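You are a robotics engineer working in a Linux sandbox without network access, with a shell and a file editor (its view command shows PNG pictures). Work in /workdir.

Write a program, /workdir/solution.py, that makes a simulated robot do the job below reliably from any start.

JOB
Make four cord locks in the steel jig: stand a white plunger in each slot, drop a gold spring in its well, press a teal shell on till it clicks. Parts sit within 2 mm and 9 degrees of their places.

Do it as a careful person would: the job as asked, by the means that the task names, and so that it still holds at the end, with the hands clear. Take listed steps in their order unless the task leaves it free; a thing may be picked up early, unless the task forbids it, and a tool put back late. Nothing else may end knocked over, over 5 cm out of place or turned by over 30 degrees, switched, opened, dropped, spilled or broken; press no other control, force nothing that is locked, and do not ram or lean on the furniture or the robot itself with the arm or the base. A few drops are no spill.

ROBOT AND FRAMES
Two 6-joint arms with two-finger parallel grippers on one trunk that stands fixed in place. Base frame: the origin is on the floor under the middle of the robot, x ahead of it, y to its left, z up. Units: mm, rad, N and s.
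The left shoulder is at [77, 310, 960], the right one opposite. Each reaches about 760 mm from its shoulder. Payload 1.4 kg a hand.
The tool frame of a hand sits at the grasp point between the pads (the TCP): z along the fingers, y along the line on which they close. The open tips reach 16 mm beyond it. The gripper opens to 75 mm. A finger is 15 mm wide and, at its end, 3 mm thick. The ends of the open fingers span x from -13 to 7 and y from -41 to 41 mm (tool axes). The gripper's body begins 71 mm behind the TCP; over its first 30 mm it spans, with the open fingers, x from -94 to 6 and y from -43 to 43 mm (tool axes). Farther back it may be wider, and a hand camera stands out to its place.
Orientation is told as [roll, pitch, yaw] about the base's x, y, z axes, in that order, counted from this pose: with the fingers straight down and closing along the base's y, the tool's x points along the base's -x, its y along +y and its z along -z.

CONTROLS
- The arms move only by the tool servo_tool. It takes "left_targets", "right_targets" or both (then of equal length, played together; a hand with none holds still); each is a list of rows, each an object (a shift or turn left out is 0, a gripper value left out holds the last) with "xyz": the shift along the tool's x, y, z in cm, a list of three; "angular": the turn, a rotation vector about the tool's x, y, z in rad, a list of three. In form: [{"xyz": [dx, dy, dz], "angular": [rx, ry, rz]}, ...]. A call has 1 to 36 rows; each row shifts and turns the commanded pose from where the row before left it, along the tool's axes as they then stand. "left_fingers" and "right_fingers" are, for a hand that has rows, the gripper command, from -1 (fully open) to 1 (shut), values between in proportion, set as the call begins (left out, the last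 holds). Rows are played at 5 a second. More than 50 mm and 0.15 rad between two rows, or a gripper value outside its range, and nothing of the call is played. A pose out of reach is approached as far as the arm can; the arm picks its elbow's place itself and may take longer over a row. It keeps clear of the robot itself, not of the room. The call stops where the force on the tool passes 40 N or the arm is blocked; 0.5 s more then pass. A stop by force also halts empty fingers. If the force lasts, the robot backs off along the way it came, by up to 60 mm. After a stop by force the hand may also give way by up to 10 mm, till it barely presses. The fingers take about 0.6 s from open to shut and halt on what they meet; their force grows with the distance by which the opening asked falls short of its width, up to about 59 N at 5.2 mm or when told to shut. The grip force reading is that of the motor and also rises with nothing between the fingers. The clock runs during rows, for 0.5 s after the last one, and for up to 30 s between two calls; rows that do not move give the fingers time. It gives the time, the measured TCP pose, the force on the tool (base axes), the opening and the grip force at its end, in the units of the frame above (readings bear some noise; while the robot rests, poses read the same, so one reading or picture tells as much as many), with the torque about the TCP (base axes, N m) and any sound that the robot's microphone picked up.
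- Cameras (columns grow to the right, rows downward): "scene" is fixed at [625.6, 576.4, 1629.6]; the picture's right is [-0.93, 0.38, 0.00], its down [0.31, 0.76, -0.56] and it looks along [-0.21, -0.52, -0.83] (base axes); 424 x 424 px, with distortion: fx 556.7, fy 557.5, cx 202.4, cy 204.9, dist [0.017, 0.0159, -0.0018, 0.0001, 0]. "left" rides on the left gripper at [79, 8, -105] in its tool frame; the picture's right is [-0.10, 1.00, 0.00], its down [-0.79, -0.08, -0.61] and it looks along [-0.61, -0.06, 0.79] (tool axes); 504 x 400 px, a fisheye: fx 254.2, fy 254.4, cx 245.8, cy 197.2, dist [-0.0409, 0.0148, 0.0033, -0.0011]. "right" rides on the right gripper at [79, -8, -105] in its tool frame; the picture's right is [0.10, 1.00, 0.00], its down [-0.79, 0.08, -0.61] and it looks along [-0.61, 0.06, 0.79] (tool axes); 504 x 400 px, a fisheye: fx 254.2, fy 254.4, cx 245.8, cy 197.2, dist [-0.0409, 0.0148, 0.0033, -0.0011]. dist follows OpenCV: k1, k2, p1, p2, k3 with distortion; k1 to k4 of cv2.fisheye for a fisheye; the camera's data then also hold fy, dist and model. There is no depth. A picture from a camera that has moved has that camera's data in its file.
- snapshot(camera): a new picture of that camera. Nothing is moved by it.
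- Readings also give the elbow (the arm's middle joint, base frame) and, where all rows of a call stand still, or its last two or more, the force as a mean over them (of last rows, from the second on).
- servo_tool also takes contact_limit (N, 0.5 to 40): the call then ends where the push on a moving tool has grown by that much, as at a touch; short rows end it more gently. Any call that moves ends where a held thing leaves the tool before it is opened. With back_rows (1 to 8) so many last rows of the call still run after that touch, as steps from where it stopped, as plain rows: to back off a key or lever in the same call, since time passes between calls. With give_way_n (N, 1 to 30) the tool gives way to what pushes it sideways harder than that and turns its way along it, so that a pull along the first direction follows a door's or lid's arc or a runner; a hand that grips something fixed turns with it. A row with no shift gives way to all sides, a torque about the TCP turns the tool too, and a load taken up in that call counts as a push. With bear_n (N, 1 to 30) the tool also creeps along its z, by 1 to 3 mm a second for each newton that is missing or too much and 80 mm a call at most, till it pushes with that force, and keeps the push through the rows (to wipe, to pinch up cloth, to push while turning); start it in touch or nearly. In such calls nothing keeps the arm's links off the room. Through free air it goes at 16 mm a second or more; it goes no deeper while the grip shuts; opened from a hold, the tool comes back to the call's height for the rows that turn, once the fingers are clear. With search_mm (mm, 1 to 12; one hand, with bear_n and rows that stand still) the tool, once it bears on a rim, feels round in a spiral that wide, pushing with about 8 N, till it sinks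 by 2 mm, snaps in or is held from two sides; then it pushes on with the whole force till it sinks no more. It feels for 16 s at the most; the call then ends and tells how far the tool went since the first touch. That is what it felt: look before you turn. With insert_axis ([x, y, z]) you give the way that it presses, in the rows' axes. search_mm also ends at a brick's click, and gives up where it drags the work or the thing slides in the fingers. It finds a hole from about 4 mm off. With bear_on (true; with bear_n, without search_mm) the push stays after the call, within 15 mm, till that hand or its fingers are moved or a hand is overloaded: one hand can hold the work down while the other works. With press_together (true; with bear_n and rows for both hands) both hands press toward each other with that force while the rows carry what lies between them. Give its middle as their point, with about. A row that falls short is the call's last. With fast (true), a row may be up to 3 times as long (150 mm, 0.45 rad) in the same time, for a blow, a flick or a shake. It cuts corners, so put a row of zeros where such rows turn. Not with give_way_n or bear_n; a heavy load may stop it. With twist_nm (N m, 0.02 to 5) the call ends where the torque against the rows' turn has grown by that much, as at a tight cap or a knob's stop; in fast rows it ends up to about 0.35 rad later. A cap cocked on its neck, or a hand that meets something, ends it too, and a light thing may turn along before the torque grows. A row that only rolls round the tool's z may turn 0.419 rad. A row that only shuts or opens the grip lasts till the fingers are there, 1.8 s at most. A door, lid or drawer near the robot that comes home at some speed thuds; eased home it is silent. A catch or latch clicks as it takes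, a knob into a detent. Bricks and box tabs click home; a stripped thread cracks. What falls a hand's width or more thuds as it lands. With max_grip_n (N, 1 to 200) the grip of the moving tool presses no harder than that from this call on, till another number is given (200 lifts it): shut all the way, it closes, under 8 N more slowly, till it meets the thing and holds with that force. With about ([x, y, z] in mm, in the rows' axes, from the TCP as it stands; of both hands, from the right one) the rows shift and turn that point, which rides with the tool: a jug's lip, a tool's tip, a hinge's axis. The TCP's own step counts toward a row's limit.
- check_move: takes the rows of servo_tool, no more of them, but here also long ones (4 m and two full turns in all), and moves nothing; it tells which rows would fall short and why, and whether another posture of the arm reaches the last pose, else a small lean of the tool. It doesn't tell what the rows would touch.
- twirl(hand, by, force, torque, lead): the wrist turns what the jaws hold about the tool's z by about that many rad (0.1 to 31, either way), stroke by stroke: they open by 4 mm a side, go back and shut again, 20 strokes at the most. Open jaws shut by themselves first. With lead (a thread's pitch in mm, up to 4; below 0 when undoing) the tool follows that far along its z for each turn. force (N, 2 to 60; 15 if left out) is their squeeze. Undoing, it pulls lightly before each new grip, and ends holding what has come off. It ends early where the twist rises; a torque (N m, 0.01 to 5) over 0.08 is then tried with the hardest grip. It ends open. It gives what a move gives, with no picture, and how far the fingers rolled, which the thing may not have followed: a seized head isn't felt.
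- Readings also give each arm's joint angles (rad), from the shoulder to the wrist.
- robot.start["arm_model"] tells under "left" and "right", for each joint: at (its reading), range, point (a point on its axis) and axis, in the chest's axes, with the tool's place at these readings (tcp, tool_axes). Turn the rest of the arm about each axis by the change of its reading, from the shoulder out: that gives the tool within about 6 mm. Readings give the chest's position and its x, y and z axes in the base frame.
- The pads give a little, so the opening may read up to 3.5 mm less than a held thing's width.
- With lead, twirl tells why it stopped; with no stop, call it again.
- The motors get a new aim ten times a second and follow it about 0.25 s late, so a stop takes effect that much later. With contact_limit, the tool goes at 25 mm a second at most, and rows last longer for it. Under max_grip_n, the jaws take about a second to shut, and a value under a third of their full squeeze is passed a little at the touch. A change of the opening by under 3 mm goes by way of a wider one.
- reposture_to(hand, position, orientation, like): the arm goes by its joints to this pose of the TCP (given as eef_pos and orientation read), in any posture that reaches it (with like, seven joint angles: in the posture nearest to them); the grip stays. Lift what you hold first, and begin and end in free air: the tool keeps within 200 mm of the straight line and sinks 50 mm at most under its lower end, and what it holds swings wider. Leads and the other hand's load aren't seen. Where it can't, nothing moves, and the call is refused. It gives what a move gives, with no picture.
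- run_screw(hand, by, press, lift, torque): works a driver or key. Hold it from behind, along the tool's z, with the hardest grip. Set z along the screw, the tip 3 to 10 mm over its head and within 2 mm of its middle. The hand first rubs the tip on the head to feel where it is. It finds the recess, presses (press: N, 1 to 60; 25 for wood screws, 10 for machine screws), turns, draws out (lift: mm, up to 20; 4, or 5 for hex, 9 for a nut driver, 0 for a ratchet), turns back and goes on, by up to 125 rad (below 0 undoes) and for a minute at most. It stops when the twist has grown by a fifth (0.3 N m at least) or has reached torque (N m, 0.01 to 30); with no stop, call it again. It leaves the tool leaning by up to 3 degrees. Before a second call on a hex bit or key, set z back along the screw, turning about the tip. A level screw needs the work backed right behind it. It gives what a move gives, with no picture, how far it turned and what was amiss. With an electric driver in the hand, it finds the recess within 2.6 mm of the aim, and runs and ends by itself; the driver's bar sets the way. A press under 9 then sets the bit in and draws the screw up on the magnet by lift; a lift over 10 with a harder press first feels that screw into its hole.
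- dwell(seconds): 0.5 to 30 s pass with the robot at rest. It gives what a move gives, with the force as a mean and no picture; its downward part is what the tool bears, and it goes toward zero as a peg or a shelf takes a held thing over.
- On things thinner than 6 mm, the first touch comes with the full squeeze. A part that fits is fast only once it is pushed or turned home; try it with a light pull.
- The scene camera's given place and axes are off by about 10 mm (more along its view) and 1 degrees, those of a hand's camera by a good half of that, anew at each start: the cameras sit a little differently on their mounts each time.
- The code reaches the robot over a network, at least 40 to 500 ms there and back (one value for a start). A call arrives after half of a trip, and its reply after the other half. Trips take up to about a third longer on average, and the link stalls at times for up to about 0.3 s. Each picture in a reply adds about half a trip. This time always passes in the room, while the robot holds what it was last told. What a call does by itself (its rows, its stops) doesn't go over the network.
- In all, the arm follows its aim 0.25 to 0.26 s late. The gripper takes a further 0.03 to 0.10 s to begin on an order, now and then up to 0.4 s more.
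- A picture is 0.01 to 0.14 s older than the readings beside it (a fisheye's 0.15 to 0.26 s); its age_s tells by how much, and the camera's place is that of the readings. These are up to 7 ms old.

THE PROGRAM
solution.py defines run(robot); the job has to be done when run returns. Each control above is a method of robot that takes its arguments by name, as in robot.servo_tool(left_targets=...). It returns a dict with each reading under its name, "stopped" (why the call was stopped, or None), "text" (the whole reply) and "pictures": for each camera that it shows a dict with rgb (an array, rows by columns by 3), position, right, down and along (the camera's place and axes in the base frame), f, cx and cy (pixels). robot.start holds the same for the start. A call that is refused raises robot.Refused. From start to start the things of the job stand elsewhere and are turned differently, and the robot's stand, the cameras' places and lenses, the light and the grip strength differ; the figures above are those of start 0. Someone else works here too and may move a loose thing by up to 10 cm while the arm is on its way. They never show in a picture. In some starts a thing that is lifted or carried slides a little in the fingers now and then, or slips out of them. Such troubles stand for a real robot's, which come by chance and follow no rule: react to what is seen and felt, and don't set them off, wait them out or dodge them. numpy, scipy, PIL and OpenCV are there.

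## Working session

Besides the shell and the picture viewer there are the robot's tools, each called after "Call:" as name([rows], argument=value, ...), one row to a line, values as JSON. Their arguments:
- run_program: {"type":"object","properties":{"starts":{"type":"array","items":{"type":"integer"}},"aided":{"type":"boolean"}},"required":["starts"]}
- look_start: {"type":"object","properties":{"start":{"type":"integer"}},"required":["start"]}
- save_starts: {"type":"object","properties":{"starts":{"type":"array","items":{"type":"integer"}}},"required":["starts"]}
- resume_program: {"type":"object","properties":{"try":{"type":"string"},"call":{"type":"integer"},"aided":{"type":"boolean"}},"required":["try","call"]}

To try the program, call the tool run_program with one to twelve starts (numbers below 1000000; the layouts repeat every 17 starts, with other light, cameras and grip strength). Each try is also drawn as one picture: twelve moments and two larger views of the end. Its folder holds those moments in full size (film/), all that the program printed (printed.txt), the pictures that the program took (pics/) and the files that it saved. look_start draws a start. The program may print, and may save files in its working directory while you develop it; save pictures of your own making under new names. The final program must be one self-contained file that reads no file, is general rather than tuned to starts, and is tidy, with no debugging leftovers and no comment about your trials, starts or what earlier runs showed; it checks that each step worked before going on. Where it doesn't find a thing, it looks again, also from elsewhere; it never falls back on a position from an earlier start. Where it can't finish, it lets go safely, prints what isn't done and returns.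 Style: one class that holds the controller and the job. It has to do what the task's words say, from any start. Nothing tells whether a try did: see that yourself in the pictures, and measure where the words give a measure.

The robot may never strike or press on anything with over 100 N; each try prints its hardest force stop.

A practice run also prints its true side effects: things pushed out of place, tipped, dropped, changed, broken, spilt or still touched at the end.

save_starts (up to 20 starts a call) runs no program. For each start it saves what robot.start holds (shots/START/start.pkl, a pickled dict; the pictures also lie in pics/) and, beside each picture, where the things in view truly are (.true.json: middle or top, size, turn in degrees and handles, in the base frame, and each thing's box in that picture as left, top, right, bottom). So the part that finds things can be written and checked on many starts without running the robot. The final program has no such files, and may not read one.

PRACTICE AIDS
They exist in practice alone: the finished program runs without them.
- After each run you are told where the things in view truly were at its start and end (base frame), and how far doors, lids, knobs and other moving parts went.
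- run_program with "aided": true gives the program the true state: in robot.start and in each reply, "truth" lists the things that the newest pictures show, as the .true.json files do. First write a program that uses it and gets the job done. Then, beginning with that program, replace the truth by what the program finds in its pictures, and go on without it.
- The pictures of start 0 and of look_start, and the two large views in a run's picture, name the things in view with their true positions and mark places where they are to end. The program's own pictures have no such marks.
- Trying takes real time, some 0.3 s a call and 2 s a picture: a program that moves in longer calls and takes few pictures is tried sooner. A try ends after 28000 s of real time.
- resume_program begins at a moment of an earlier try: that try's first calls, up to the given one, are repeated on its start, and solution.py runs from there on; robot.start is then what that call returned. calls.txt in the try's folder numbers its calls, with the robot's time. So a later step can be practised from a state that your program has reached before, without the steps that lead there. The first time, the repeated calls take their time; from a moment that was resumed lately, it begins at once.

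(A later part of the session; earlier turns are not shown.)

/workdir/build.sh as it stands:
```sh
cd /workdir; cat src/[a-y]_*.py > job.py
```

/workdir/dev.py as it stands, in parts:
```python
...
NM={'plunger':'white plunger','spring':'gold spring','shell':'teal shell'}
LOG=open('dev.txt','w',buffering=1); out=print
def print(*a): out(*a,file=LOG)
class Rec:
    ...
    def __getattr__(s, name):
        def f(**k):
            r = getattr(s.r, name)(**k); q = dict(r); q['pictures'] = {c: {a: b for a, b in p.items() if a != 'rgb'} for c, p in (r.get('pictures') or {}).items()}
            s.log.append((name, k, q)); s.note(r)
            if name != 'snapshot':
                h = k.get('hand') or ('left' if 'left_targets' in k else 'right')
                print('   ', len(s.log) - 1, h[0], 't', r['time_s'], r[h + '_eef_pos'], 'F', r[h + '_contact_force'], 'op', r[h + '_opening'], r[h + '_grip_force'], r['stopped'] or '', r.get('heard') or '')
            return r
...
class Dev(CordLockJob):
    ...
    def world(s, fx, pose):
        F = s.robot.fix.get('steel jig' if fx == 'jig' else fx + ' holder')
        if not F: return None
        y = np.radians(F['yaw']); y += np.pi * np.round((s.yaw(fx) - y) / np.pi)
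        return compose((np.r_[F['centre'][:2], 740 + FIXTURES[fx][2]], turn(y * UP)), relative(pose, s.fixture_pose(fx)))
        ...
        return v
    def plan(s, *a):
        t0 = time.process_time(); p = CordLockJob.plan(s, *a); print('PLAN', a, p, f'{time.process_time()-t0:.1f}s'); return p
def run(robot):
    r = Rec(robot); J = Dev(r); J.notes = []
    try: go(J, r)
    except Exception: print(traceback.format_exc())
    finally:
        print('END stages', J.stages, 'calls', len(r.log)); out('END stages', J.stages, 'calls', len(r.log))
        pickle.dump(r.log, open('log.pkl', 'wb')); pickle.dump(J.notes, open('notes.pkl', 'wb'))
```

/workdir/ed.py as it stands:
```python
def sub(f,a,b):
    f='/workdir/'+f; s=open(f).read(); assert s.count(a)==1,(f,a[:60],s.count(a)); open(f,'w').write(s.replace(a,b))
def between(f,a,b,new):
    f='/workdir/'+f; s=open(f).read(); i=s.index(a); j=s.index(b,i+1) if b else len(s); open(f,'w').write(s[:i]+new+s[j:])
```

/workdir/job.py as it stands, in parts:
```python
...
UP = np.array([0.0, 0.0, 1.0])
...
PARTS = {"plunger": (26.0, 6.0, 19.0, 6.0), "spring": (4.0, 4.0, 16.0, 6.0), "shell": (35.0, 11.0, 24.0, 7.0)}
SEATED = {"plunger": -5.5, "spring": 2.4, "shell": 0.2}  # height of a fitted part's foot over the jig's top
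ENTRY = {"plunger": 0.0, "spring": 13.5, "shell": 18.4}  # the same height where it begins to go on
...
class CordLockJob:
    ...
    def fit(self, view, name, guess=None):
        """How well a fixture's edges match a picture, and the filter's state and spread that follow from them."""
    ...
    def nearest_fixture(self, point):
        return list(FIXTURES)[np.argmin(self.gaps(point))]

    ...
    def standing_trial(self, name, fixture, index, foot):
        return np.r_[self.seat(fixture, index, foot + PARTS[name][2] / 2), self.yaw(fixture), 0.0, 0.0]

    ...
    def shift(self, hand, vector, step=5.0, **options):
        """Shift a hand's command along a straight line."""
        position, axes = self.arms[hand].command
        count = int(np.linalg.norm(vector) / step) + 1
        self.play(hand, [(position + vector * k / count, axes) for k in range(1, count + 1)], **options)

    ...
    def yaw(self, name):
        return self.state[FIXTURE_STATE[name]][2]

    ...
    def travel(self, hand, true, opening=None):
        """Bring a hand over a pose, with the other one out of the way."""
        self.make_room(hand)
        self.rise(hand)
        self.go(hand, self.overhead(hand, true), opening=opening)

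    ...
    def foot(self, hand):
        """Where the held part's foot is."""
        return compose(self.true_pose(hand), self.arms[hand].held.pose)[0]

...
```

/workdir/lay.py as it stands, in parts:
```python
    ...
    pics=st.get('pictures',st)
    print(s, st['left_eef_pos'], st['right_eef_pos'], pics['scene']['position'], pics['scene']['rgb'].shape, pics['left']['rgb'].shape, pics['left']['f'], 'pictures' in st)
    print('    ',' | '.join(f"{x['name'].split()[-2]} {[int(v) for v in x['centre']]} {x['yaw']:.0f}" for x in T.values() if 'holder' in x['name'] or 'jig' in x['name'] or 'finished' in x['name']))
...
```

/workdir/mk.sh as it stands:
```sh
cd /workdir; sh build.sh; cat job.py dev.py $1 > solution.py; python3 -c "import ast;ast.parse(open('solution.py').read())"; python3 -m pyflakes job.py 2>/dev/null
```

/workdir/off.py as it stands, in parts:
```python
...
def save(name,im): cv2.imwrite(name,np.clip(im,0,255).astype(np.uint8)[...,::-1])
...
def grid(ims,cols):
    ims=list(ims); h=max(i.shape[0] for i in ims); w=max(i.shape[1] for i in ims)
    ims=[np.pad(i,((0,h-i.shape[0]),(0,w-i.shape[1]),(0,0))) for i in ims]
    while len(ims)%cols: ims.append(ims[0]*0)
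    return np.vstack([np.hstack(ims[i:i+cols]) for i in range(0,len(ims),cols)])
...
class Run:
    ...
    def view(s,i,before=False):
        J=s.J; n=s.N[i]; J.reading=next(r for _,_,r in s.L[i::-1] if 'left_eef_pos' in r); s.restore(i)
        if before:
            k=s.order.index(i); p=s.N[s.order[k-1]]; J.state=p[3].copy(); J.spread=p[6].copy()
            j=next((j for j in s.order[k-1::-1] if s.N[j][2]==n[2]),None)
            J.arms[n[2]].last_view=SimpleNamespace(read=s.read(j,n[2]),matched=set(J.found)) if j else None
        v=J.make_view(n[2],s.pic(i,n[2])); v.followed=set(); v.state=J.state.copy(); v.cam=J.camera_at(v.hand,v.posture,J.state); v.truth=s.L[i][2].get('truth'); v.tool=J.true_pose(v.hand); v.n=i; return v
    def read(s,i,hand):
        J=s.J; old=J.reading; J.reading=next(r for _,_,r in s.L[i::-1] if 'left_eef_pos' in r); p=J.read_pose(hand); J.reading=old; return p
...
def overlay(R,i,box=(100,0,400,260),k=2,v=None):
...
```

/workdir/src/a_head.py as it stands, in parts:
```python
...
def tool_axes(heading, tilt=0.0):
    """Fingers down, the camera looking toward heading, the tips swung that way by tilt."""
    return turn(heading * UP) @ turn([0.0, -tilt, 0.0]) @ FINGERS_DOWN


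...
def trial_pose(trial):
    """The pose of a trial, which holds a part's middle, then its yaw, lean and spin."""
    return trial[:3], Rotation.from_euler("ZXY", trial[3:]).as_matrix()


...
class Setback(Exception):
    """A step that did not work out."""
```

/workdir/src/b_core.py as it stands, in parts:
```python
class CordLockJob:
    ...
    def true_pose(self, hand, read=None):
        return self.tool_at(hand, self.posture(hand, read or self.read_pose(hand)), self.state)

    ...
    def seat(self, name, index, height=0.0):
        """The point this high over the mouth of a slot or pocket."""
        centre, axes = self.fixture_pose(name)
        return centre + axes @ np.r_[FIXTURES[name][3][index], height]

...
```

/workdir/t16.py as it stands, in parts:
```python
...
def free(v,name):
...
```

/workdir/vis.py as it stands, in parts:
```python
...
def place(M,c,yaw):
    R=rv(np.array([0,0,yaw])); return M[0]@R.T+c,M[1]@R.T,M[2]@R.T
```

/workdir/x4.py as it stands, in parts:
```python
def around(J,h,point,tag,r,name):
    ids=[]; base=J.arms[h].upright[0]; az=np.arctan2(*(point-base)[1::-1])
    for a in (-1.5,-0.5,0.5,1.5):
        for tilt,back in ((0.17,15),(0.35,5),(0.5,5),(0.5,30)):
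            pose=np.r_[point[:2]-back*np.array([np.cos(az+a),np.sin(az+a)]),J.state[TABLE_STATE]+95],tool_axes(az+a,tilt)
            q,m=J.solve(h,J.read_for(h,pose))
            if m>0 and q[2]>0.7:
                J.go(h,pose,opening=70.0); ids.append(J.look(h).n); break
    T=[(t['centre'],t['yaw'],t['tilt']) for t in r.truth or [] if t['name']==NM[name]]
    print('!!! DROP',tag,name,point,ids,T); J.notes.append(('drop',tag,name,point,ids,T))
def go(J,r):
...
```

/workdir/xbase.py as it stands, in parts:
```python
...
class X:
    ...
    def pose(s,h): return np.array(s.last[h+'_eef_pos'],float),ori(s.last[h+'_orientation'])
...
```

```bash
cd /workdir; cat o_a.txt | tail -3; python3 - <<'E'
import sys; sys.path.insert(0,'/workdir')
from ed import *
between('dev.py','    def plan(s, *a):','def run(robot)','''    def plan(s, parts, slots):
        t0 = time.process_time(); part, g, slot, goal = p = CordLockJob.plan(s, parts, slots)
        print('PLAN', part.name, part.pocket, f'{g.hand} end={g.endwise} tilt={g.tilt} up={g.upright:.2f} op={g.opening} low={g.low} cost={g.cost:.2f}', 'slot', slot, goal if slot is not None else (goal[0], np.arctan2(-goal[1][1, 0], -goal[1][0, 0]).round(2)), f'{time.process_time()-t0:.1f}s'); return p
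    def truth_near(s, name, p, d=40):
        T = {tuple(t['centre']): (t['centre'], t['yaw'], t['tilt']) for _, _, r in s.robot.log[-9:] for t in r.get('truth') or [] if t['name'] == NM[name]}
        return sorted([t for t in T.values() if np.linalg.norm(np.subtract(t[0], p)[:2]) < d], key=lambda t: np.linalg.norm(np.subtract(t[0], p)))[:2]
    def show(s, name, t):
        if t is None: return 'None'
        fx = s.nearest_fixture(t[:3]); w = s.world(fx, trial_pose(t)) or trial_pose(t)
        return f"{w[0].round(1)} ang {np.degrees((t[3:] + np.pi) % (2 * np.pi) - np.pi).round()} tilt {np.degrees(np.arccos(np.clip(w[1][2, 2], -1, 1))):.0f} TRUE {s.truth_near(name, w[0])}"
    def inspect(s, name, slots, place, radius):
        n = len(s.robot.log); t0 = time.process_time(); sc, t = CordLockJob.inspect(s, name, slots, place, radius)
        ids = [i for i in range(n, len(s.robot.log)) if s.robot.log[i][0] == 'snapshot']; s.notes.append(('inspect', name, slots, place, radius, ids, sc, t))
        print('!!! INSPECT', name, place.round(), radius, ids, f'score {sc:.2f}', s.show(name, t), f'{time.process_time()-t0:.0f}s'); return sc, t
    def settle(s, name, t):
        t = CordLockJob.settle(s, name, t); print('!!! SETTLE', s.show(name, t)); return t
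    def adopt(s, *a):
        ok = CordLockJob.adopt(s, *a)
        if ok: print('!!! ADOPTED', s.stages, s.stock)
        return ok
    def tamp(s, *a):
        ok = CordLockJob.tamp(s, *a); print('!!! TAMP', ok); return ok
    def refine(s, sights, name, trials, free, *a):
        sc, t = CordLockJob.refine(s, sights, name, trials, free, *a)
        if free[0] == 0.8:
            other = [CordLockJob.refine(s, sights, name, s.standing_trial(name, 'jig', k, SEATED[name])[None], free)[0] for k in range(4) if s.stages[k] == list(PARTS).index(name) and np.linalg.norm(s.seat('jig', k)[:2] - t[:2]) > 20][:1]
            print('SEEN', name, sights[0].view.n, f'{sc:.2f}', np.round(other, 2), s.show(name, t))
        elif free[0] == 3.0: print('!!! FOLLOW', sights[0].view.n, sights[0].view.matched, f'{sc:.2f}', (t - trials[0])[:2], s.show(name, t))
        return sc, t
    def chart_clutter(s):
        CordLockJob.chart_clutter(s); s.notes.append(('clutter', s.clutter[::5, ::5].copy(), s.state.copy()))
''')
sub('dev.py',"def print(*a): out(*a,file=LOG)","def print(*a): out(*(('!!!',) if str(a[0]).startswith(('Setback','Giving','Not done')) else ()),*a,file=LOG)")
E
cat > x6.py <<'E'
def go(J,r):
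    rng=np.random.default_rng(int(abs(r.start['left_eef_pos'][0])*10)); fit=J.fit_part
    todo={n:list(rng.permutation(['holder','table','jig','table'])[:DROPS]) for n in PARTS}; count={n:0 for n in PARTS}
    def fit_part(h,slot,ang):
        held=J.arms[h].held; name=held.name; done=sum(st>list(PARTS).index(name) for st in J.stages)
        if not todo[name] or done<count[name]: return fit(h,slot,ang)
        what=todo[name].pop(); count[name]=done+1
        if what=='holder': J.shift(h,rng.uniform(10,45)*UP,step=15)
        else:
            A=tool_axes(J.yaw('jig')+ang,held.tilt); P=J.seat('jig',slot,ENTRY[name]+rng.uniform(12,45))-A@held.pose[0]
            if what=='table': P=0.5*(P+J.true_pose(h)[0])+np.r_[rng.uniform(-30,30,2),0]; P[2]=rng.uniform(825,850)
            J.travel(h,(P,A)); J.go(h,(P,A))
        J.stray=J.foot(h); J.arms[h].held=None; print('!!! DROP',what,name,J.stray,len(r.log))
        J.shift(h,np.r_[rng.normal(0,2,2),8],opening=J.reading[h+'_opening']+14,rest=5)
        raise Setback('dropped')
    J.fit_part=fit_part; J.run()
DROPS=2
E
cat > x7.py <<'E'
def go(J,r): J.run()
E
sh mk.sh x6.py
```

```text
4 228  | l10 l10 l10 l10 | l10 l10 l10 l10 | r15 l15 l10 l10 7
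5 214  | l25 l15 l10 l10 | r20 l15 l10 l10 | rE30 l39 r30 r20 8
6 490  | l10>r30 r48(1.1) l44(0.8) l35 | r39 r30 r20 r10 | rE25 r39 rE20 r30 32
```

Call:
run_program(starts=[1,2,3,9], aided=true)

```text
start 1: the simulator could not run this start; take another

start 2: the simulator could not run this start; take another

start 3: the simulator could not run this start; take another

start 9: the simulator could not run this start; take another
```

```bash
cd /workdir; cat o_a.txt | tail -2; ps aux --sort=-%mem | head -5 | cut -c1-150; free -m; df -h /workdir | tail -1; ls runs | tail -5; python3 -c "import ast;ast.parse(open('solution.py').read());print('ok')"
```

```text
7 183  | l10 l10 l10 l10 | r10 r10 l10 l10 | r15 r10 r10 r10 8
8 272  | l25 l20 r20 l15 | l15 r10 r10 r10 | r15 r10 r10 r10 8
USER       PID %CPU %MEM    VSZ   RSS TTY      STAT START   TIME COMMAND
root         1  0.3  0.3  63056 13012 ?        S<Ll 12:58   0:03 /process_api --firecracker-init --addr 0.0.0.0:2024 --max-ws-buffer-size 32768 --bloc
agent      788  0.0  0.1   5928  4880 ?        Ss   12:58   0:00 bash /dev/fd/3
agent     1386  0.0  0.1   7112  4204 ?        R    13:13   0:00 ps aux --sort=-%mem
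               total        used        free      shared  buff/cache   available
Mem:            3984         281        3749          13         153        3703
Swap:              0           0           0
/dev/vda        252G  1.8G   80G   3% /
012_start41
012_start42
012_start46
013_start11
014_start8
ok
```

Call:
run_program(starts=[18], aided=true)

```text
start 18: the program ran to its end; ended at 2160 s after 1399 calls; force stops 0; side effects: none; picture: runs/016_start18/film.png
truly, at the start (base frame, mm): steel jig middle [415.0, 40.0, 750.0], turned -90.0 degrees; white plunger middle [277.0, 245.0, 762.0], turned -84.0 degrees; white plunger middle [283.0, 186.0, 762.0], turned -84.0 degrees; white plunger middle [324.0, 251.0, 762.0], turned -84.0 degrees; white plunger middle [331.0, 191.0, 762.0], turned -84.0 degrees; teal shell middle [447.0, -119.0, 763.0], turned -93.0 degrees; teal shell middle [444.0, -179.0, 763.0], turned -93.0 degrees; teal shell middle [495.0, -122.0, 763.0], turned -93.0 degrees; teal shell middle [492.0, -182.0, 763.0], turned -93.0 degrees; plunger holder middle [304.0, 218.0, 749.0], turned -84.0 degrees; finished teal lock middle [295.0, -120.0, 746.0], turned -78.0 degrees; spring holder middle [361.0, 9.0, 749.0], turned -89.0 degrees; shell holder middle [470.0, -150.0, 749.0], turned -93.0 degrees; lid middle [560.0, 100.0, 799.0], turned 98.0 degrees; lidded box for finished locks middle [560.0, 100.0, 770.0], turned 98.0 degrees; ink pad middle [620.0, -200.0, 748.0], turned 90.0 degrees
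truly, at the end (base frame, mm): steel jig middle [415.0, 40.0, 750.0], turned -90.0 degrees; white plunger middle [415.0, 109.0, 765.0], turned -90.0 degrees; gold spring middle [414.0, -29.0, 771.0], turned -27.0 degrees; white plunger middle [415.0, 63.0, 765.0], turned -90.0 degrees; white plunger middle [415.0, -29.0, 765.0], turned 90.0 degrees; gold spring middle [415.0, 17.0, 771.0], turned 179.0 degrees; white plunger middle [415.0, 17.0, 765.0], turned -90.0 degrees; gold spring middle [425.0, 7.0, 763.0], turned -30.0 degrees; teal shell middle [447.0, -119.0, 763.0], turned -93.0 degrees; teal shell middle [415.0, 17.0, 773.0], turned 90.0 degrees; teal shell middle [415.0, 63.0, 773.0], turned -90.0 degrees; teal shell middle [415.0, -29.0, 773.0], turned -90.0 degrees; plunger holder middle [303.0, 221.0, 749.0], turned -82.0 degrees; finished teal lock middle [295.0, -120.0, 746.0], turned -78.0 degrees; shell holder middle [470.0, -150.0, 749.0], turned -93.0 degrees; clear bag of shells middle [647.0, 408.0, 752.0]
END stages [3, 3, 3, 1] calls 1400
```

```bash
cd /workdir; grep -h '^!!!\|^PLAN\|^SEEN\|Error\|Trace' runs/016_start18/dev.txt | cut -c1-235 | sed 's/^!!! //'
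```

```text
PLAN plunger 2 left end=False tilt=0.17 up=0.17 op=17.0 low=False cost=0.03 slot 0 3.141592653589793 0.7s
DROP holder plunger [325.43 257.14 793.13] 33
Setback: dropped.
INSPECT plunger [325. 257. 793.] 100.0 [37, 41, 45, 49] score 1.49 [324.8 251.1 764. ] ang [-84.   3.  -5.] tilt 6 TRUE [([324.0, 251.0, 762.0], -83.0, 0)] 4s
ADOPTED [0, 0, 0, 0] {'plunger': [0, 1, 3, 2], 'spring': [0, 1, 2, 3], 'shell': [0, 1, 2, 3]}
PLAN plunger 2 left end=False tilt=0.26 up=0.26 op=17.0 low=False cost=0.15 slot 0 3.141592653589793 0.7s
SEEN plunger 86 1.32 [0.76] [414.7 -29.5 763.9] ang [91.  7.  2.] tilt 7 TRUE [([415.0, -29.0, 765.0], 90.0, 8), ([415.0, -30.0, 767.0], 90.0, 0)]
PLAN plunger 3 left end=False tilt=0.17 up=0.17 op=17.0 low=False cost=0.02 slot 1 3.141592653589793 0.5s
Setback: a part slipped out of the left hand.
INSPECT plunger [274. 250. 841.] 100.0 [112, 116, 120, 124] score 1.17 [382.5 243.9 755.4] ang [ 95. -12. 178.] tilt 168 TRUE [([392.0, 245.0, 743.0], -84.0, 90)] 5s
INSPECT plunger [384. 253. 756.] 20.0 [128, 132, 136, 140] score 2.01 [391.6 244.8 744.4] ang [-162.   87.   78.] tilt 89 TRUE [([392.0, 245.0, 743.0], -84.0, 90)] 4s
SETTLE [391.6 244.8 743. ] ang [-162.   90.   78.] tilt 90 TRUE [([392.0, 245.0, 743.0], -84.0, 90)]
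PLAN plunger None left end=True tilt=0.17 up=-1.40 op=37.0 low=True cost=0.56 slot None (array([390.64, 171.59, 757.67]), np.float64(-1.96)) 4.6s
FOLLOW 144 {'jig', 'plunger', 'spring'} 2.07 [ 0.82 -0.55] [392.4 244.2 742.9] ang [-158.   90.   78.] tilt 90 TRUE [([392.0, 245.0, 743.0], -84.0, 90)]
FOLLOW 146 {'jig', 'plunger', 'spring'} 2.02 [-0.47  0.43] [392.1 244.7 742.9] ang [-169.   90.   78.] tilt 90 TRUE [([392.0, 245.0, 743.0], -84.0, 90)]
INSPECT plunger [388. 163. 744.] 100.0 [180, 184, 188, 192] score 2.06 [386.3 160.  744.2] ang [ -26.   85. -177.] tilt 95 TRUE [([386.0, 160.0, 743.0], 155.0, 90)] 5s
SETTLE [386.3 160.  743. ] ang [ -26.   90. -177.] tilt 90 TRUE [([386.0, 160.0, 743.0], 155.0, 90)]
PLAN plunger None left end=True tilt=-0.58 up=0.99 op=37.0 low=True cost=1.53 slot None (array([403.14, 211.66, 759.34]), np.float64(-1.04)) 23.3s
FOLLOW 196 {'jig', 'shell', 'plunger', 'spring'} 2.08 [ 0.01 -0.37] [386.2 159.7 741.9] ang [ -29.   90. -177.] tilt 90 TRUE [([386.0, 160.0, 743.0], 155.0, 90)]
FOLLOW 198 {'jig', 'plunger', 'spring'} 2.10 [ 0.16 -0.07] [386.2 159.7 741. ] ang [ -27.   90. -177.] tilt 90 TRUE [([386.0, 160.0, 743.0], 155.0, 90)]
INSPECT plunger [414. 195. 742.] 100.0 [228, 232, 236, 240] score 1.94 [409.3 188.1 750.3] ang [-150.   -1.   -2.] tilt 2 TRUE [([409.0, 188.0, 749.0], 29.0, 0)] 5s
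SETTLE [409.3 188.1 749.5] ang [-150.    0.    0.] tilt 0 TRUE [([409.0, 188.0, 749.0], 29.0, 0)]
PLAN plunger None left end=False tilt=0.17 up=0.17 op=17.0 low=False cost=0.04 slot 3 3.141592653589793 0.7s
FOLLOW 244 {'jig', 'plunger', 'spring'} 1.92 [-0.01 -0.31] [409.3 187.8 749.5] ang [-148.    0.    0.] tilt 0 TRUE [([409.0, 188.0, 749.0], 29.0, 0)]
FOLLOW 246 {'jig', 'plunger', 'spring'} 1.97 [-0.38 -0.09] [408.9 187.8 749.4] ang [-148.    0.    0.] tilt 0 TRUE [([409.0, 188.0, 749.0], 29.0, 0)]
SEEN plunger 277 1.29 [0.57] [414.7 108.7 763.4] ang [91.  6. -1.] tilt 6 TRUE [([415.0, 109.0, 764.0], -90.0, 0), ([415.0, 109.0, 765.0], -90.0, 0)]
PLAN plunger 0 left end=False tilt=0.17 up=0.17 op=17.0 low=False cost=0.02 slot 1 3.141592653589793 0.4s
SEEN plunger 324 1.19 [0.59] [414.6  15.8 764. ] ang [91.  6.  1.] tilt 6 TRUE [([415.0, 17.0, 764.0], -90.0, 0), ([415.0, 17.0, 765.0], -90.0, 0)]
PLAN plunger 1 left end=False tilt=0.17 up=0.17 op=17.0 low=False cost=0.02 slot 2 3.141592653589793 0.1s
SEEN plunger 358 1.36 [] [414.7  62.6 763.3] ang [91.  8. -2.] tilt 8 TRUE [([415.0, 63.0, 764.0], -90.0, 0), ([415.0, 63.0, 765.0], -90.0, 0)]
PLAN spring 1 left end=False tilt=0.17 up=0.17 op=15.0 low=False cost=0.00 slot 3 3.9269908169872414 2.3s
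DROP jig spring [417.71 119.26 818.58] 382
Setback: dropped.
INSPECT spring [418. 119. 819.] 100.0 [386, 390, 394, 398] score 0.91 [464.1 114.3 741.4] ang [-171.   90. -102.] tilt 90 TRUE [([465.0, 114.0, 742.0], -95.0, 90)] 4s
INSPECT spring [469. 124. 744.] 20.0 [402, 406, 410, 414] score 0.82 [463.2 114.4 742. ] ang [  31.   90. -128.] tilt 90 TRUE [([465.0, 114.0, 742.0], -95.0, 90)] 4s
SETTLE [463.2 114.4 742. ] ang [-6.  0. 90.] tilt 90 TRUE [([465.0, 114.0, 742.0], -95.0, 90)]
PLAN spring None left end=False tilt=0.35 up=-1.22 op=15.0 low=True cost=0.07 slot None (array([314.11, 133.69, 760.9 ]), np.float64(-2.41)) 5.9s
FOLLOW 418 {'jig', 'shell', 'spring'} 1.04 [ 4.24 -0.9 ] [467.4 113.5 742. ] ang [-5.  0. 90.] tilt 90 TRUE [([465.0, 114.0, 742.0], -95.0, 90)]
FOLLOW 420 {'jig', 'shell', 'spring'} 1.08 [-2.75  0.78] [464.7 114.3 742.1] ang [-1.  0. 90.] tilt 90 TRUE [([465.0, 114.0, 742.0], -95.0, 90)]
INSPECT spring [305. 126. 745.] 100.0 [451, 455, 459, 463] score 0.95 [303.8 122.4 742.4] ang [-137.    1.  -96.] tilt 96 TRUE [([306.0, 124.0, 742.0], 131.0, 90)] 5s
SETTLE [303.8 122.4 742. ] ang [-137.    0.   90.] tilt 90 TRUE [([306.0, 124.0, 742.0], 131.0, 90)]
PLAN spring None left end=False tilt=-0.58 up=0.99 op=9.0 low=True cost=2.02 slot None (array([365.83, 262.78, 760.94]), np.float64(-0.19)) 56.9s
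FOLLOW 468 {'jig', 'shell', 'plunger', 'spring'} 0.75 [1.4  1.47] [305.3 123.8 741.8] ang [-129.    0.   90.] tilt 90 TRUE [([306.0, 124.0, 742.0], 131.0, 90)]
FOLLOW 470 {'jig', 'shell', 'plunger', 'spring'} 0.84 [-1.21 -1.61] [303.9 122.2 742.1] ang [-139.    0.   90.] tilt 90 TRUE [([306.0, 124.0, 742.0], 131.0, 90)]
Setback: the left hand does not get to its place.
MOVED plunger holder [301.0, 217.0, 749.0] -84.0 [303.0, 221.0, 749.0] -82.0
INSPECT spring [308. 128. 745.] 100.0 [499, 503, 507, 511] score 0.89 [307.1 125.2 741.9] ang [-134.    2.  -77.] tilt 77 TRUE [([306.0, 124.0, 742.0], 131.0, 90)] 4s
SETTLE [307.1 125.2 742. ] ang [47.  0. 90.] tilt 90 TRUE [([306.0, 124.0, 742.0], 131.0, 90)]
PLAN spring None left end=False tilt=0.17 up=1.74 op=15.0 low=True cost=0.10 slot None (array([310.66, 310.42, 759.88]), np.float64(0.56)) 6.0s
FOLLOW 515 {'jig', 'shell', 'plunger', 'spring'} 1.04 [0.66 0.69] [307.8 125.8 741.9] ang [41.  0. 90.] tilt 90 TRUE [([306.0, 124.0, 742.0], 131.0, 90)]
FOLLOW 517 {'plunger', 'spring'} 1.04 [0.6  0.47] [308.4 126.2 741.8] ang [42.  0. 90.] tilt 90 TRUE [([306.0, 124.0, 742.0], 131.0, 90)]
INSPECT spring [304. 307. 746.] 100.0 [546, 550, 554, 558] score 0.92 [311.6 308.9 742.1] ang [-83.  90.  24.] tilt 90 TRUE [([311.0, 308.0, 742.0], 121.0, 90)] 3s
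SETTLE [311.6 308.9 742. ] ang [31.  0. 90.] tilt 90 TRUE [([311.0, 308.0, 742.0], 121.0, 90)]
PLAN spring None left end=False tilt=-0.58 up=0.99 op=15.0 low=True cost=1.47 slot None (array([304.49,   3.35, 761.65]), np.float64(-1.18)) 43.2s
FOLLOW 562 {'jig', 'plunger', 'spring'} 0.98 [-2.1  -0.98] [309.5 307.9 742. ] ang [27.  0. 90.] tilt 90 TRUE [([311.0, 308.0, 742.0], 121.0, 90)]
FOLLOW 564 {'jig', 'plunger', 'spring'} 1.05 [0.61 0.63] [310.  308.6 742.2] ang [27.  0. 90.] tilt 90 TRUE [([311.0, 308.0, 742.0], 121.0, 90)]
INSPECT spring [314. -15. 743.] 100.0 [594, 598, 602, 606] score 0.97 [307.5 -21.7 750.7] ang [-13.  -0. 178.] tilt 178 TRUE [([308.0, -21.0, 748.0], 82.0, 180)] 4s
SETTLE [307.5 -21.7 747.4] ang [161.   0.   0.] tilt 0 TRUE [([308.0, -21.0, 748.0], 82.0, 180)]
PLAN spring None right end=False tilt=0.26 up=0.26 op=15.0 low=False cost=0.06 slot 1 5.497787143782138 2.2s
FOLLOW 611 {'jig', 'shell', 'plunger', 'spring'} 0.91 [-1.19  0.97] [306.3 -20.7 747.4] ang [138.   0.   0.] tilt 0 TRUE [([308.0, -21.0, 748.0], 82.0, 180)]
FOLLOW 613 {'spring'} 1.03 [ 4.2  -2.02] [310.5 -22.7 747.5] ang [133.   0.   0.] tilt 0 TRUE [([308.0, -21.0, 748.0], 82.0, 180)]
SEEN spring 647 0.82 [0.08] [414.6  15.6 773. ] ang [90. -2. -3.] tilt 3 TRUE [([415.0, 16.0, 772.0], 179.0, 174), ([414.0, 15.0, 776.0], 172.0, 180)]
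PLAN spring 0 left end=False tilt=0.17 up=0.17 op=15.0 low=False cost=0.00 slot 3 3.9269908169872414 1.6s
DROP table spring [423.    10.72 807.21] 672
Setback: dropped.
INSPECT spring [423.  11. 807.] 100.0 [676, 680, 684, 688] score 0.73 [426.3   9.4 762.1] ang [  62.    1. -115.] tilt 115 TRUE [([425.0, 7.0, 763.0], -30.0, 90)] 5s
SETTLE [426.3   9.4 762.6] ang [62.  0. 90.] tilt 90 TRUE [([425.0, 7.0, 763.0], -30.0, 90)]
Setback: no way is found to bring a spring to slot 4.
INSPECT spring [431.  17. 765.] 100.0 [692, 696, 700, 704] score 0.66 [424.5   6.7 761.8] ang [  87.   88. -116.] tilt 91 TRUE [([425.0, 7.0, 763.0], -30.0, 90)] 4s
SETTLE [424.5   6.7 762.6] ang [61.  0. 90.] tilt 90 TRUE [([425.0, 7.0, 763.0], -30.0, 90)]
Setback: no way is found to bring a spring to slot 4.
INSPECT spring [430.  14. 765.] 100.0 [708, 712, 716, 720] score 0.68 [425.5   8.4 762.6] ang [150.  88.   2.] tilt 88 TRUE [([425.0, 7.0, 763.0], -30.0, 90)] 4s
SETTLE [425.5   8.4 762.6] ang [62.  0. 90.] tilt 90 TRUE [([425.0, 7.0, 763.0], -30.0, 90)]
Setback: no way is found to bring a spring to slot 4.
INSPECT spring [431.  16. 765.] 100.0 [724, 728, 732, 736] score 0.67 [424.7   6.8 762.3] ang [ 114.   90. -142.] tilt 90 TRUE [([425.0, 7.0, 763.0], -30.0, 90)] 5s
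SETTLE [424.7   6.8 762.6] ang [61.  0. 90.] tilt 90 TRUE [([425.0, 7.0, 763.0], -30.0, 90)]
Setback: no way is found to bring a spring to slot 4.
INSPECT spring [430.  14. 765.] 100.0 [740, 744, 748, 752] score 0.67 [425.2   7.4 762.3] ang [-90.  92.  60.] tilt 91 TRUE [([425.0, 7.0, 763.0], -30.0, 90)] 5s
SETTLE [425.2   7.4 762.6] ang [61.  0. 90.] tilt 90 TRUE [([425.0, 7.0, 763.0], -30.0, 90)]
Setback: no way is found to bring a spring to slot 4.
INSPECT spring [430.  15. 765.] 100.0 [756, 760, 764, 768] score 0.70 [425.8   8.5 761.5] ang [-115.    1.  111.] tilt 111 TRUE [([425.0, 7.0, 763.0], -30.0, 90)] 5s
SETTLE [425.8   8.5 762.6] ang [66.  0. 90.] tilt 90 TRUE [([425.0, 7.0, 763.0], -30.0, 90)]
Setback: no way is found to bring a spring to slot 4.
INSPECT spring [431.  16. 764.] 100.0 [772, 776, 780, 784] score 0.55 [427.6  12.4 763. ] ang [-140.   -1. -151.] tilt 151 TRUE [([425.0, 7.0, 763.0], -30.0, 90)] 5s
SETTLE [427.6  12.4 763. ] ang [-138.    0.   29.] tilt 29 TRUE [([425.0, 7.0, 763.0], -30.0, 90)]
Setback: no way is found to bring a spring to slot 4.
INSPECT spring [433.  20. 766.] 100.0 [788, 792, 796, 800] score 0.66 [427.6  11.2 761.4] ang [-114.   -1.  134.] tilt 134 TRUE [([425.0, 7.0, 763.0], -30.0, 90)] 5s
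SETTLE [427.6  11.2 761.4] ang [65.  0. 46.] tilt 46 TRUE [([425.0, 7.0, 763.0], -30.0, 90)]
Setback: no way is found to bring a spring to slot 4.
INSPECT spring [433.  19. 764.] 100.0 [804, 808, 812, 816] score 0.75 [425.2   7.6 762.1] ang [ -59.   90. -151.] tilt 90 TRUE [([425.0, 7.0, 763.0], -30.0, 90)] 5s
SETTLE [425.2   7.6 762.6] ang [-119.    0.   90.] tilt 90 TRUE [([425.0, 7.0, 763.0], -30.0, 90)]
Setback: no way is found to bring a spring to slot 4.
INSPECT spring [430.  15. 765.] 100.0 [820, 824, 828, 832] score 0.69 [427.4  11.7 763.2] ang [ 48.  -2. -42.] tilt 42 TRUE [([425.0, 7.0, 763.0], -30.0, 90)] 5s
SETTLE [427.4  11.7 763.2] ang [-135.    0.   42.] tilt 42 TRUE [([425.0, 7.0, 763.0], -30.0, 90)]
Setback: no way is found to bring a spring to slot 4.
INSPECT spring [432.  19. 766.] 100.0 [836, 840, 844, 848] score 0.78 [425.1   7.9 762.6] ang [ -66.   92. -146.] tilt 88 TRUE [([425.0, 7.0, 763.0], -30.0, 90)] 5s
SETTLE [425.1   7.9 762.6] ang [59.  0. 90.] tilt 90 TRUE [([425.0, 7.0, 763.0], -30.0, 90)]
Setback: no way is found to bring a spring to slot 4.
PLAN spring 3 right end=False tilt=0.26 up=0.26 op=15.0 low=False cost=0.26 slot 0 5.497787143782138 1.4s
Setback: the jig fixture is not where it was.
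INSPECT spring [ 369. -122.  741.] 100.0 [889, 893, 897, 901] score 0.93 [ 364.1 -128.8  751.8] ang [161.  -4.  -4.] tilt 6 TRUE [([363.0, -129.0, 748.0], -12.0, 0)] 4s
SETTLE [ 364.1 -128.8  747.4] ang [-68.   0.   0.] tilt 0 TRUE [([363.0, -129.0, 748.0], -12.0, 0)]
PLAN spring None left end=False tilt=0.35 up=0.35 op=15.0 low=False cost=0.10 slot 0 3.9269908169872414 1.6s
FOLLOW 906 {'jig', 'shell', 'spring'} 1.02 [ 2.28 -1.68] [ 366.3 -130.6  747.4] ang [-66.   0.   0.] tilt 0 TRUE [([363.0, -129.0, 748.0], -12.0, 0)]
FOLLOW 908 {'jig', 'shell', 'spring'} 1.07 [-1.48  0.85] [ 364.9 -129.7  747.4] ang [-59.   0.   0.] tilt 0 TRUE [([363.0, -129.0, 748.0], -12.0, 0)]
SEEN spring 934 0.85 [0.09] [415.1 -29.3 773.2] ang [92. -5.  1.] tilt 5 TRUE [([415.0, -29.0, 771.0], -27.0, 0), ([414.0, -28.0, 777.0], -42.0, 1)]
PLAN spring 2 left end=False tilt=0.17 up=0.17 op=15.0 low=False cost=0.00 slot 2 3.9269908169872414 0.8s
SEEN spring 967 0.88 [0.15] [415.5  62.1 773.6] ang [89. -2. -0.] tilt 2 TRUE [([415.0, 63.0, 771.0], 141.0, 0), ([416.0, 63.0, 778.0], 160.0, 1)]
PLAN shell 2 right end=False tilt=0.26 up=0.26 op=22.0 low=False cost=0.04 slot 2 0.0 0.6s
DROP table shell [460.12 -16.1  802.96] 993
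Setback: dropped.
INSPECT shell [460. -16. 803.] 100.0 [997, 1001, 1005, 1009] score 1.07 [456.  -24.8 752.1] ang [ 91. -10.   6.] tilt 12 TRUE [([455.0, -25.0, 752.0], -90.0, 0)] 5s
SETTLE [456.  -24.8 752. ] ang [91.  0.  0.] tilt 0 TRUE [([455.0, -25.0, 752.0], -90.0, 0)]
PLAN shell None left end=False tilt=0.35 up=0.35 op=22.0 low=False cost=0.09 slot 2 3.141592653589793 0.8s
FOLLOW 1014 {'jig', 'shell', 'spring'} 1.36 [-0.66 -0.6 ] [455.3 -25.3 752. ] ang [90.  0.  0.] tilt 0 TRUE [([455.0, -25.0, 752.0], -90.0, 0)]
FOLLOW 1016 {'jig', 'shell', 'spring'} 1.36 [0.27 0.46] [455.6 -24.8 752. ] ang [90.  0.  0.] tilt 0 TRUE [([455.0, -25.0, 752.0], -90.0, 0)]
SEEN shell 1055 1.36 [0.18] [415.5  63.4 773.5] ang [91.  1. -2.] tilt 2 TRUE [([415.0, 63.0, 773.0], -90.0, 0), ([416.0, 63.0, 774.0], -90.0, 1)]
PLAN shell 1 right end=False tilt=0.17 up=0.17 op=22.0 low=False cost=0.02 slot 0 0.0 0.4s
DROP table shell [433.83 -99.39 798.12] 1075
Setback: dropped.
INSPECT shell [434. -99. 798.] 100.0 [1079, 1083, 1087, 1091] score 1.57 [ 376.  -109.8  746.1] ang [  43.   81. -131.] tilt 96 TRUE [([376.0, -110.0, 746.0], -88.0, 90)] 5s
INSPECT shell [ 386. -102.  748.] 20.0 [1095, 1099, 1103, 1107] score 1.58 [ 376.1 -110.   745.8] ang [ 71. 100.  22.] tilt 99 TRUE [([376.0, -110.0, 746.0], -88.0, 90)] 4s
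SETTLE [ 376.1 -110.   745.5] ang [71. 90. 22.] tilt 90 TRUE [([376.0, -110.0, 746.0], -88.0, 90)]
PLAN shell None right end=True tilt=0.26 up=1.83 op=46.0 low=False cost=0.39 slot None (array([322.07,  -3.85, 759.97]), np.float64(2.06)) 3.8s
FOLLOW 1111 {'jig', 'shell', 'spring'} 1.67 [ 0.57 -0.08] [ 376.6 -110.1  745.5] ang [70. 90. 22.] tilt 90 TRUE [([376.0, -110.0, 746.0], -88.0, 90)]
FOLLOW 1113 {'shell', 'spring'} 1.90 [0.11 0.  ] [ 376.8 -110.   745.6] ang [70. 90. 22.] tilt 90 TRUE [([376.0, -110.0, 746.0], -88.0, 90)]
INSPECT shell [325. -10. 747.] 100.0 [1141, 1145, 1149, 1153] score 1.66 [312.1  -8.  745.8] ang [36. 97. -4.] tilt 97 TRUE [([312.0, -8.0, 746.0], 29.0, 90)] 5s
SETTLE [312.1  -8.  745.5] ang [36. 90. -4.] tilt 90 TRUE [([312.0, -8.0, 746.0], 29.0, 90)]
PLAN shell None left end=True tilt=0.17 up=1.74 op=46.0 low=False cost=0.37 slot None (array([408.88, 176.99, 759.93]), np.float64(1.22)) 3.7s
FOLLOW 1157 {'jig', 'shell', 'spring'} 1.78 [ 0.08 -0.62] [312.1  -8.6 745.5] ang [33. 90. -4.] tilt 90 TRUE [([312.0, -8.0, 746.0], 29.0, 90)]
FOLLOW 1159 {'jig', 'spring'} 2.02 [0.26 0.52] [312.4  -8.1 745.5] ang [33. 90. -4.] tilt 90 TRUE [([312.0, -8.0, 746.0], 29.0, 90)]
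INSPECT shell [407. 170. 747.] 100.0 [1186, 1190, 1194, 1198] score 1.56 [408.1 171.6 746.8] ang [64. 98. 98.] tilt 89 TRUE [([409.0, 172.0, 746.0], 159.0, 90)] 4s
SETTLE [408.1 171.6 745.5] ang [64. 90. 98.] tilt 90 TRUE [([409.0, 172.0, 746.0], 159.0, 90)]
PLAN shell None left end=True tilt=-0.58 up=0.99 op=46.0 low=True cost=1.65 slot None (array([371.19, -93.1 , 760.74]), np.float64(-0.66)) 21.6s
FOLLOW 1202 {'jig', 'shell', 'plunger', 'spring'} 1.47 [0.39 0.51] [408.6 172.2 745.5] ang [62. 90. 98.] tilt 90 TRUE [([409.0, 172.0, 746.0], 159.0, 90)]
FOLLOW 1204 {'jig', 'plunger'} 1.52 [-0.4  -0.91] [408.2 171.3 745.3] ang [63. 90. 98.] tilt 90 TRUE [([409.0, 172.0, 746.0], 159.0, 90)]
INSPECT shell [ 384. -103.  743.] 100.0 [1238, 1242, 1246, 1250] score 1.12 [ 374.3 -112.6  752.1] ang [-128.    5.   -3.] tilt 6 TRUE [([374.0, -112.0, 752.0], 51.0, 0)] 5s
SETTLE [ 374.3 -112.6  752. ] ang [-128.    0.    0.] tilt 0 TRUE [([374.0, -112.0, 752.0], 51.0, 0)]
PLAN shell None right end=False tilt=0.17 up=0.17 op=22.0 low=False cost=0.06 slot 0 0.0 0.6s
FOLLOW 1254 {'jig', 'shell', 'spring'} 1.31 [-0.64  0.65] [ 373.7 -112.   752. ] ang [-127.    0.    0.] tilt 0 TRUE [([374.0, -112.0, 752.0], 51.0, 0)]
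FOLLOW 1256 {'plunger', 'shell', 'spring'} 1.31 [0.24 0.34] [ 373.9 -111.6  752. ] ang [-127.    0.    0.] tilt 0 TRUE [([374.0, -112.0, 752.0], 51.0, 0)]
Setback: the jig fixture is not where it was.
INSPECT shell [ 391. -120.  742.] 100.0 [1292, 1296, 1300, 1304] score 1.09 [ 382.4 -127.8  751.7] ang [31. -3.  7.] tilt 7 TRUE [([381.0, -128.0, 752.0], 31.0, 0)] 4s
SETTLE [ 382.4 -127.8  752. ] ang [31.  0.  0.] tilt 0 TRUE [([381.0, -128.0, 752.0], 31.0, 0)]
PLAN shell None right end=False tilt=0.35 up=0.35 op=22.0 low=False cost=0.08 slot 1 0.0 0.5s
FOLLOW 1308 {'jig', 'plunger', 'shell', 'spring'} 1.33 [-0.33  0.77] [ 382.1 -126.9  752. ] ang [33.  0.  0.] tilt 0 TRUE [([381.0, -128.0, 752.0], 31.0, 0)]
FOLLOW 1310 {'plunger', 'shell', 'spring'} 1.26 [-0.48 -0.28] [ 381.7 -127.1  752. ] ang [35.  0.  0.] tilt 0 TRUE [([381.0, -128.0, 752.0], 31.0, 0)]
SEEN shell 1355 1.26 [0.19] [414.3  15.3 773. ] ang [91.  5. -1.] tilt 5 TRUE [([415.0, 17.0, 773.0], 90.0, 0), ([415.0, 17.0, 774.0], 90.0, 0)]
PLAN shell 0 right end=False tilt=0.17 up=0.17 op=22.0 low=False cost=0.02 slot 0 0.0 0.1s
SEEN shell 1396 1.23 [] [414.2 -30.2 773.1] ang [91.  4.  1.] tilt 4 TRUE [([415.0, -29.0, 773.0], -90.0, 0), ([415.0, -29.0, 774.0], -90.0, 2)]
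Not done: slot 4 lacks its spring, shell.
```

```bash
cd /workdir; ls runs/016_start18/pics | wc -l; ls -la --time-style=full-iso runs/016_start18 | cut -c24-; f=runs/016_start18/dev.txt; n=$(grep -n 'jig fixture is not' $f | head -1 | cut -d: -f1); sed -n "$((n-14)),$((n))p" $f | cut -c1-200; n=$(grep -n 'jig fixture is not' $f | tail -1 | cut -d: -f1); sed -n "$((n-14)),$((n))p" $f | cut -c1-200; n=$(grep -n 'does not get' $f | tail -1 | cut -d: -f1); sed -n "$((n-34)),$((n-18))p" $f | cut -c1-200
```

```text
680

nt    4096 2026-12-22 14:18:34.374415909 +0000 .
nt    4096 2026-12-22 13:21:34.994252441 +0000 ..
nt   32464 1970-01-01 00:00:00.000000000 +0000 calls.txt
nt  124753 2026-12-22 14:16:53.461800274 +0000 dev.txt
nt    4096 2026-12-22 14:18:34.266415904 +0000 film
nt 1179573 1970-01-01 00:00:00.000000000 +0000 film.png
nt 7596524 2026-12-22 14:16:53.510411087 +0000 log.pkl
nt 9381263 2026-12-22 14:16:53.518411088 +0000 notes.pkl
nt   24576 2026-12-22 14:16:45.135426307 +0000 pics
nt      35 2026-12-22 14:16:53.461800274 +0000 printed.txt
nt   89386 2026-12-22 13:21:35.001613431 +0000 solution.py
    859 r t 1379.2 [363.0, 46.5, 774.4] F [1.2, 0.6, -0.2] op 15.6 0.0  
  look 860 r spring spr:0.62/1.3,0.62/1.3 jig:0.98/2.0 plu:0.97/0.6 0.2s 
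    861 r t 1380.7 [363.2, 46.5, 774.2] F [3.1, 2.1, 2.8] op 6.9 0.0  
    862 r t 1382.0 [362.5, 46.8, 774.7] F [1.7, 1.2, 3.4] op 2.6 59.3  
  look 863 r spring spr:0.63/0.5,0.63/0.5 jig:0.98/1.4 plu:0.98/0.8 0.2s 
    864 r t 1384.0 [361.9, 46.1, 785.3] F [-0.6, 0.1, -0.8] op 2.6 59.2  
  look 865 r spring spr:0.63/0.8,0.63/0.8 jig:0.98/1.1 plu:0.98/0.6 0.2s foot [53.26  0.67  4.41] ERR spring [0.61 0.2  0.41] true [360.0, 62.0, 770.0] 91.0 0
    866 r t 1385.5 [362.0, 46.5, 810.3] F [0.3, -0.7, -1.6] op 2.6 58.6  
    867 r t 1386.9 [362.6, 46.8, 863.8] F [1.1, 0.3, -0.7] op 2.6 58.8  
    868 r t 1391.4 [415.2, -38.1, 863.5] F [2.6, 2.1, -0.4] op 2.6 58.7  
  look 869 r jig jig:0.61/2.1,0.61/2.1 spr:0.98/1.1 she:0.99/1.9 plu:0.92/0.9 0.2s foot [-67.92   2.62  81.02] ERR spring [ 0.35 -0.27 -0.38] true [412.0, -28.0, 850.0] 1.0 0
    870 r t 1393.7 [417.6, -39.3, 817.4] F [-0.5, -0.6, 0.8] op 2.6 58.2  
  look 871 r jig jig!:0.58/1.0,0.58/1.0 spr:0.98/1.4 she:0.99/2.3 plu:0.96/0.7 0.2s foot [-68.99  -0.4   35.79] ERR spring [ 0.28 -0.3  -0.61] true [415.0, -29.0, 805.0] 0.0 0
  look 872 r jig jig!:0.54/0.9,0.54/0.9 spr:0.98/1.3 she:0.99/1.6 plu:0.96/0.6 0.2s foot [-69.02  -0.32  35.86] ERR spring [ 0.2  -0.25 -0.54] true [415.0, -29.0, 805.0] 0.0 0
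!!! Setback: the jig fixture is not where it was.
  look 1262 r None she:0.96/1.1 spr:0.98/0.7 plu:0.97/0.8 0.1s 
    1263 r t 1997.2 [372.7, -118.6, 779.8] F [1.0, 1.3, -1.6] op 10.1 58.9  
  look 1264 r None she:0.99/1.1 spr:0.98/1.0 plu:0.97/1.0 0.1s 
    1265 r t 1998.5 [373.1, -118.8, 805.5] F [1.9, 0.8, -1.8] op 10.1 58.7  
    1266 r t 2000.0 [375.6, -118.7, 862.8] F [1.1, 0.0, -1.9] op 10.1 58.6  
    1267 r t 2002.9 [417.9, -41.2, 865.8] F [0.2, -0.6, -0.1] op 10.1 59.4  
  look 1268 r jig jig:0.65/1.2,0.65/1.2 spr!:0.70/1.1 she:0.98/1.1 0.2s foot [-70.23  -3.26  76.92] ERR shell [ 0.82 -0.25  0.52] true [418.0, -31.0, 849.0] 90.0 0
    1269 r t 2005.1 [415.8, -40.7, 828.8] F [1.0, -0.6, 1.1] op 10.1 59.4  
  look 1270 r jig jig:0.62/0.6,0.62/0.6 spr:0.85/1.3 she:0.99/1.0 0.2s foot [-69.58  -1.4   40.07] ERR shell [ 0.47 -0.41  0.67] true [416.0, -30.0, 812.0] 90.0 0
    1271 r t 2006.7 [415.3, -40.9, 818.0] F [0.6, 0.3, 1.5] op 10.1 59.1  
    1272 r t 2007.8 [414.0, -40.8, 808.6] F [-1.5, -1.4, 0.5] op 10.1 59.1  
    1273 r t 2008.6 [414.3, -40.4, 809.1] F [-2.0, -1.8, 0.5] op 10.1 59.1  
  look 1274 r jig jig!:0.56/1.0,0.56/1.0 spr:0.87/0.5 she:0.99/0.6 0.2s foot [-69.19   0.12  20.37] ERR shell [0.84 0.12 0.96] true [415.0, -30.0, 792.0] 90.0 0
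  look 1275 r jig jig!:0.51/1.1,0.51/1.1 spr:0.88/1.5 she:0.99/0.4 0.2s foot [-68.87  -0.29  20.33] ERR shell [ 1.14 -0.29  0.93] true [415.0, -30.0, 792.0] 90.0 0
!!! Setback: the jig fixture is not where it was.
!!! SETTLE [303.8 122.4 742. ] ang [-137.    0.   90.] tilt 90 TRUE [([306.0, 124.0, 742.0], 131.0, 90)]
PLAN spring None left end=False tilt=-0.58 up=0.99 op=9.0 low=True cost=2.02 slot None (array([365.83, 262.78, 760.94]), np.float64(-0.19)) 56.9s
    464 r t 692.2 [318.4, 95.2, 860.5] F [3.2, 5.3, 0.4] op 69.7 0.0  
    465 r t 693.1 [318.7, 96.1, 864.5] F [-0.8, -2.4, 0.2] op 69.7 0.2  
    466 r t 699.0 [248.1, -452.9, 977.2] F [1.4, -0.8, 0.6] op 69.7 0.0  
    467 l t 702.9 [308.9, 132.4, 872.0] F [-0.2, 1.3, 1.0] op 8.9 0.0  
  look 468 l None jig:0.81/1.8,0.81/1.8 spr:0.96/0.3 plu:0.97/0.4 she:0.97/0.4 0.2s 
!!! FOLLOW 468 {'jig', 'shell', 'plunger', 'spring'} 0.75 [1.4  1.47] [305.3 123.8 741.8] ang [-129.    0.   90.] tilt 90 TRUE [([306.0, 124.0, 742.0], 131.0, 90)]
    469 l t 705.7 [309.1, 133.3, 789.2] F [-0.4, -0.3, 0.8] op 8.9 0.1  
  look 470 l None jig:0.85/1.2 spr:0.98/1.2 plu:0.99/1.0 she:0.96/0.5 0.2s 
!!! FOLLOW 470 {'jig', 'shell', 'plunger', 'spring'} 0.84 [-1.21 -1.61] [303.9 122.2 742.1] ang [-139.    0.   90.] tilt 90 TRUE [([306.0, 124.0, 742.0], 131.0, 90)]
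    471 l t 707.8 [311.3, 128.2, 772.0] F [-1.3, 0.5, 0.1] op 8.9 0.0  
    472 l t 708.9 [309.8, 128.5, 767.1] F [-0.3, 1.6, 5.5] op 8.9 0.1  
    473 l t 709.7 [309.9, 128.4, 767.3] F [1.3, 0.9, 9.7] op 8.9 0.1  
    474 l t 710.6 [310.0, 128.4, 767.2] F [2.1, 2.2, 12.7] op 8.9 0.1  
    475 l t 711.5 [310.2, 128.3, 767.2] F [3.1, 2.3, 15.0] op 8.9 0.1  
    476 l t 712.3 [310.8, 128.2, 767.0] F [3.8, 2.3, 16.9] op 8.8 0.1  
```

```bash
cd /workdir; cat > o3.py <<'E'
from off import *
R=Run(sys.argv[1]); save('pics/m.png',grid([overlay(R,int(i),(40,0,460,300),1.5) for i in sys.argv[2:]],2))
E
python3 o3.py 016_start18 871 1274 860 470
```

```text
(no output)
```

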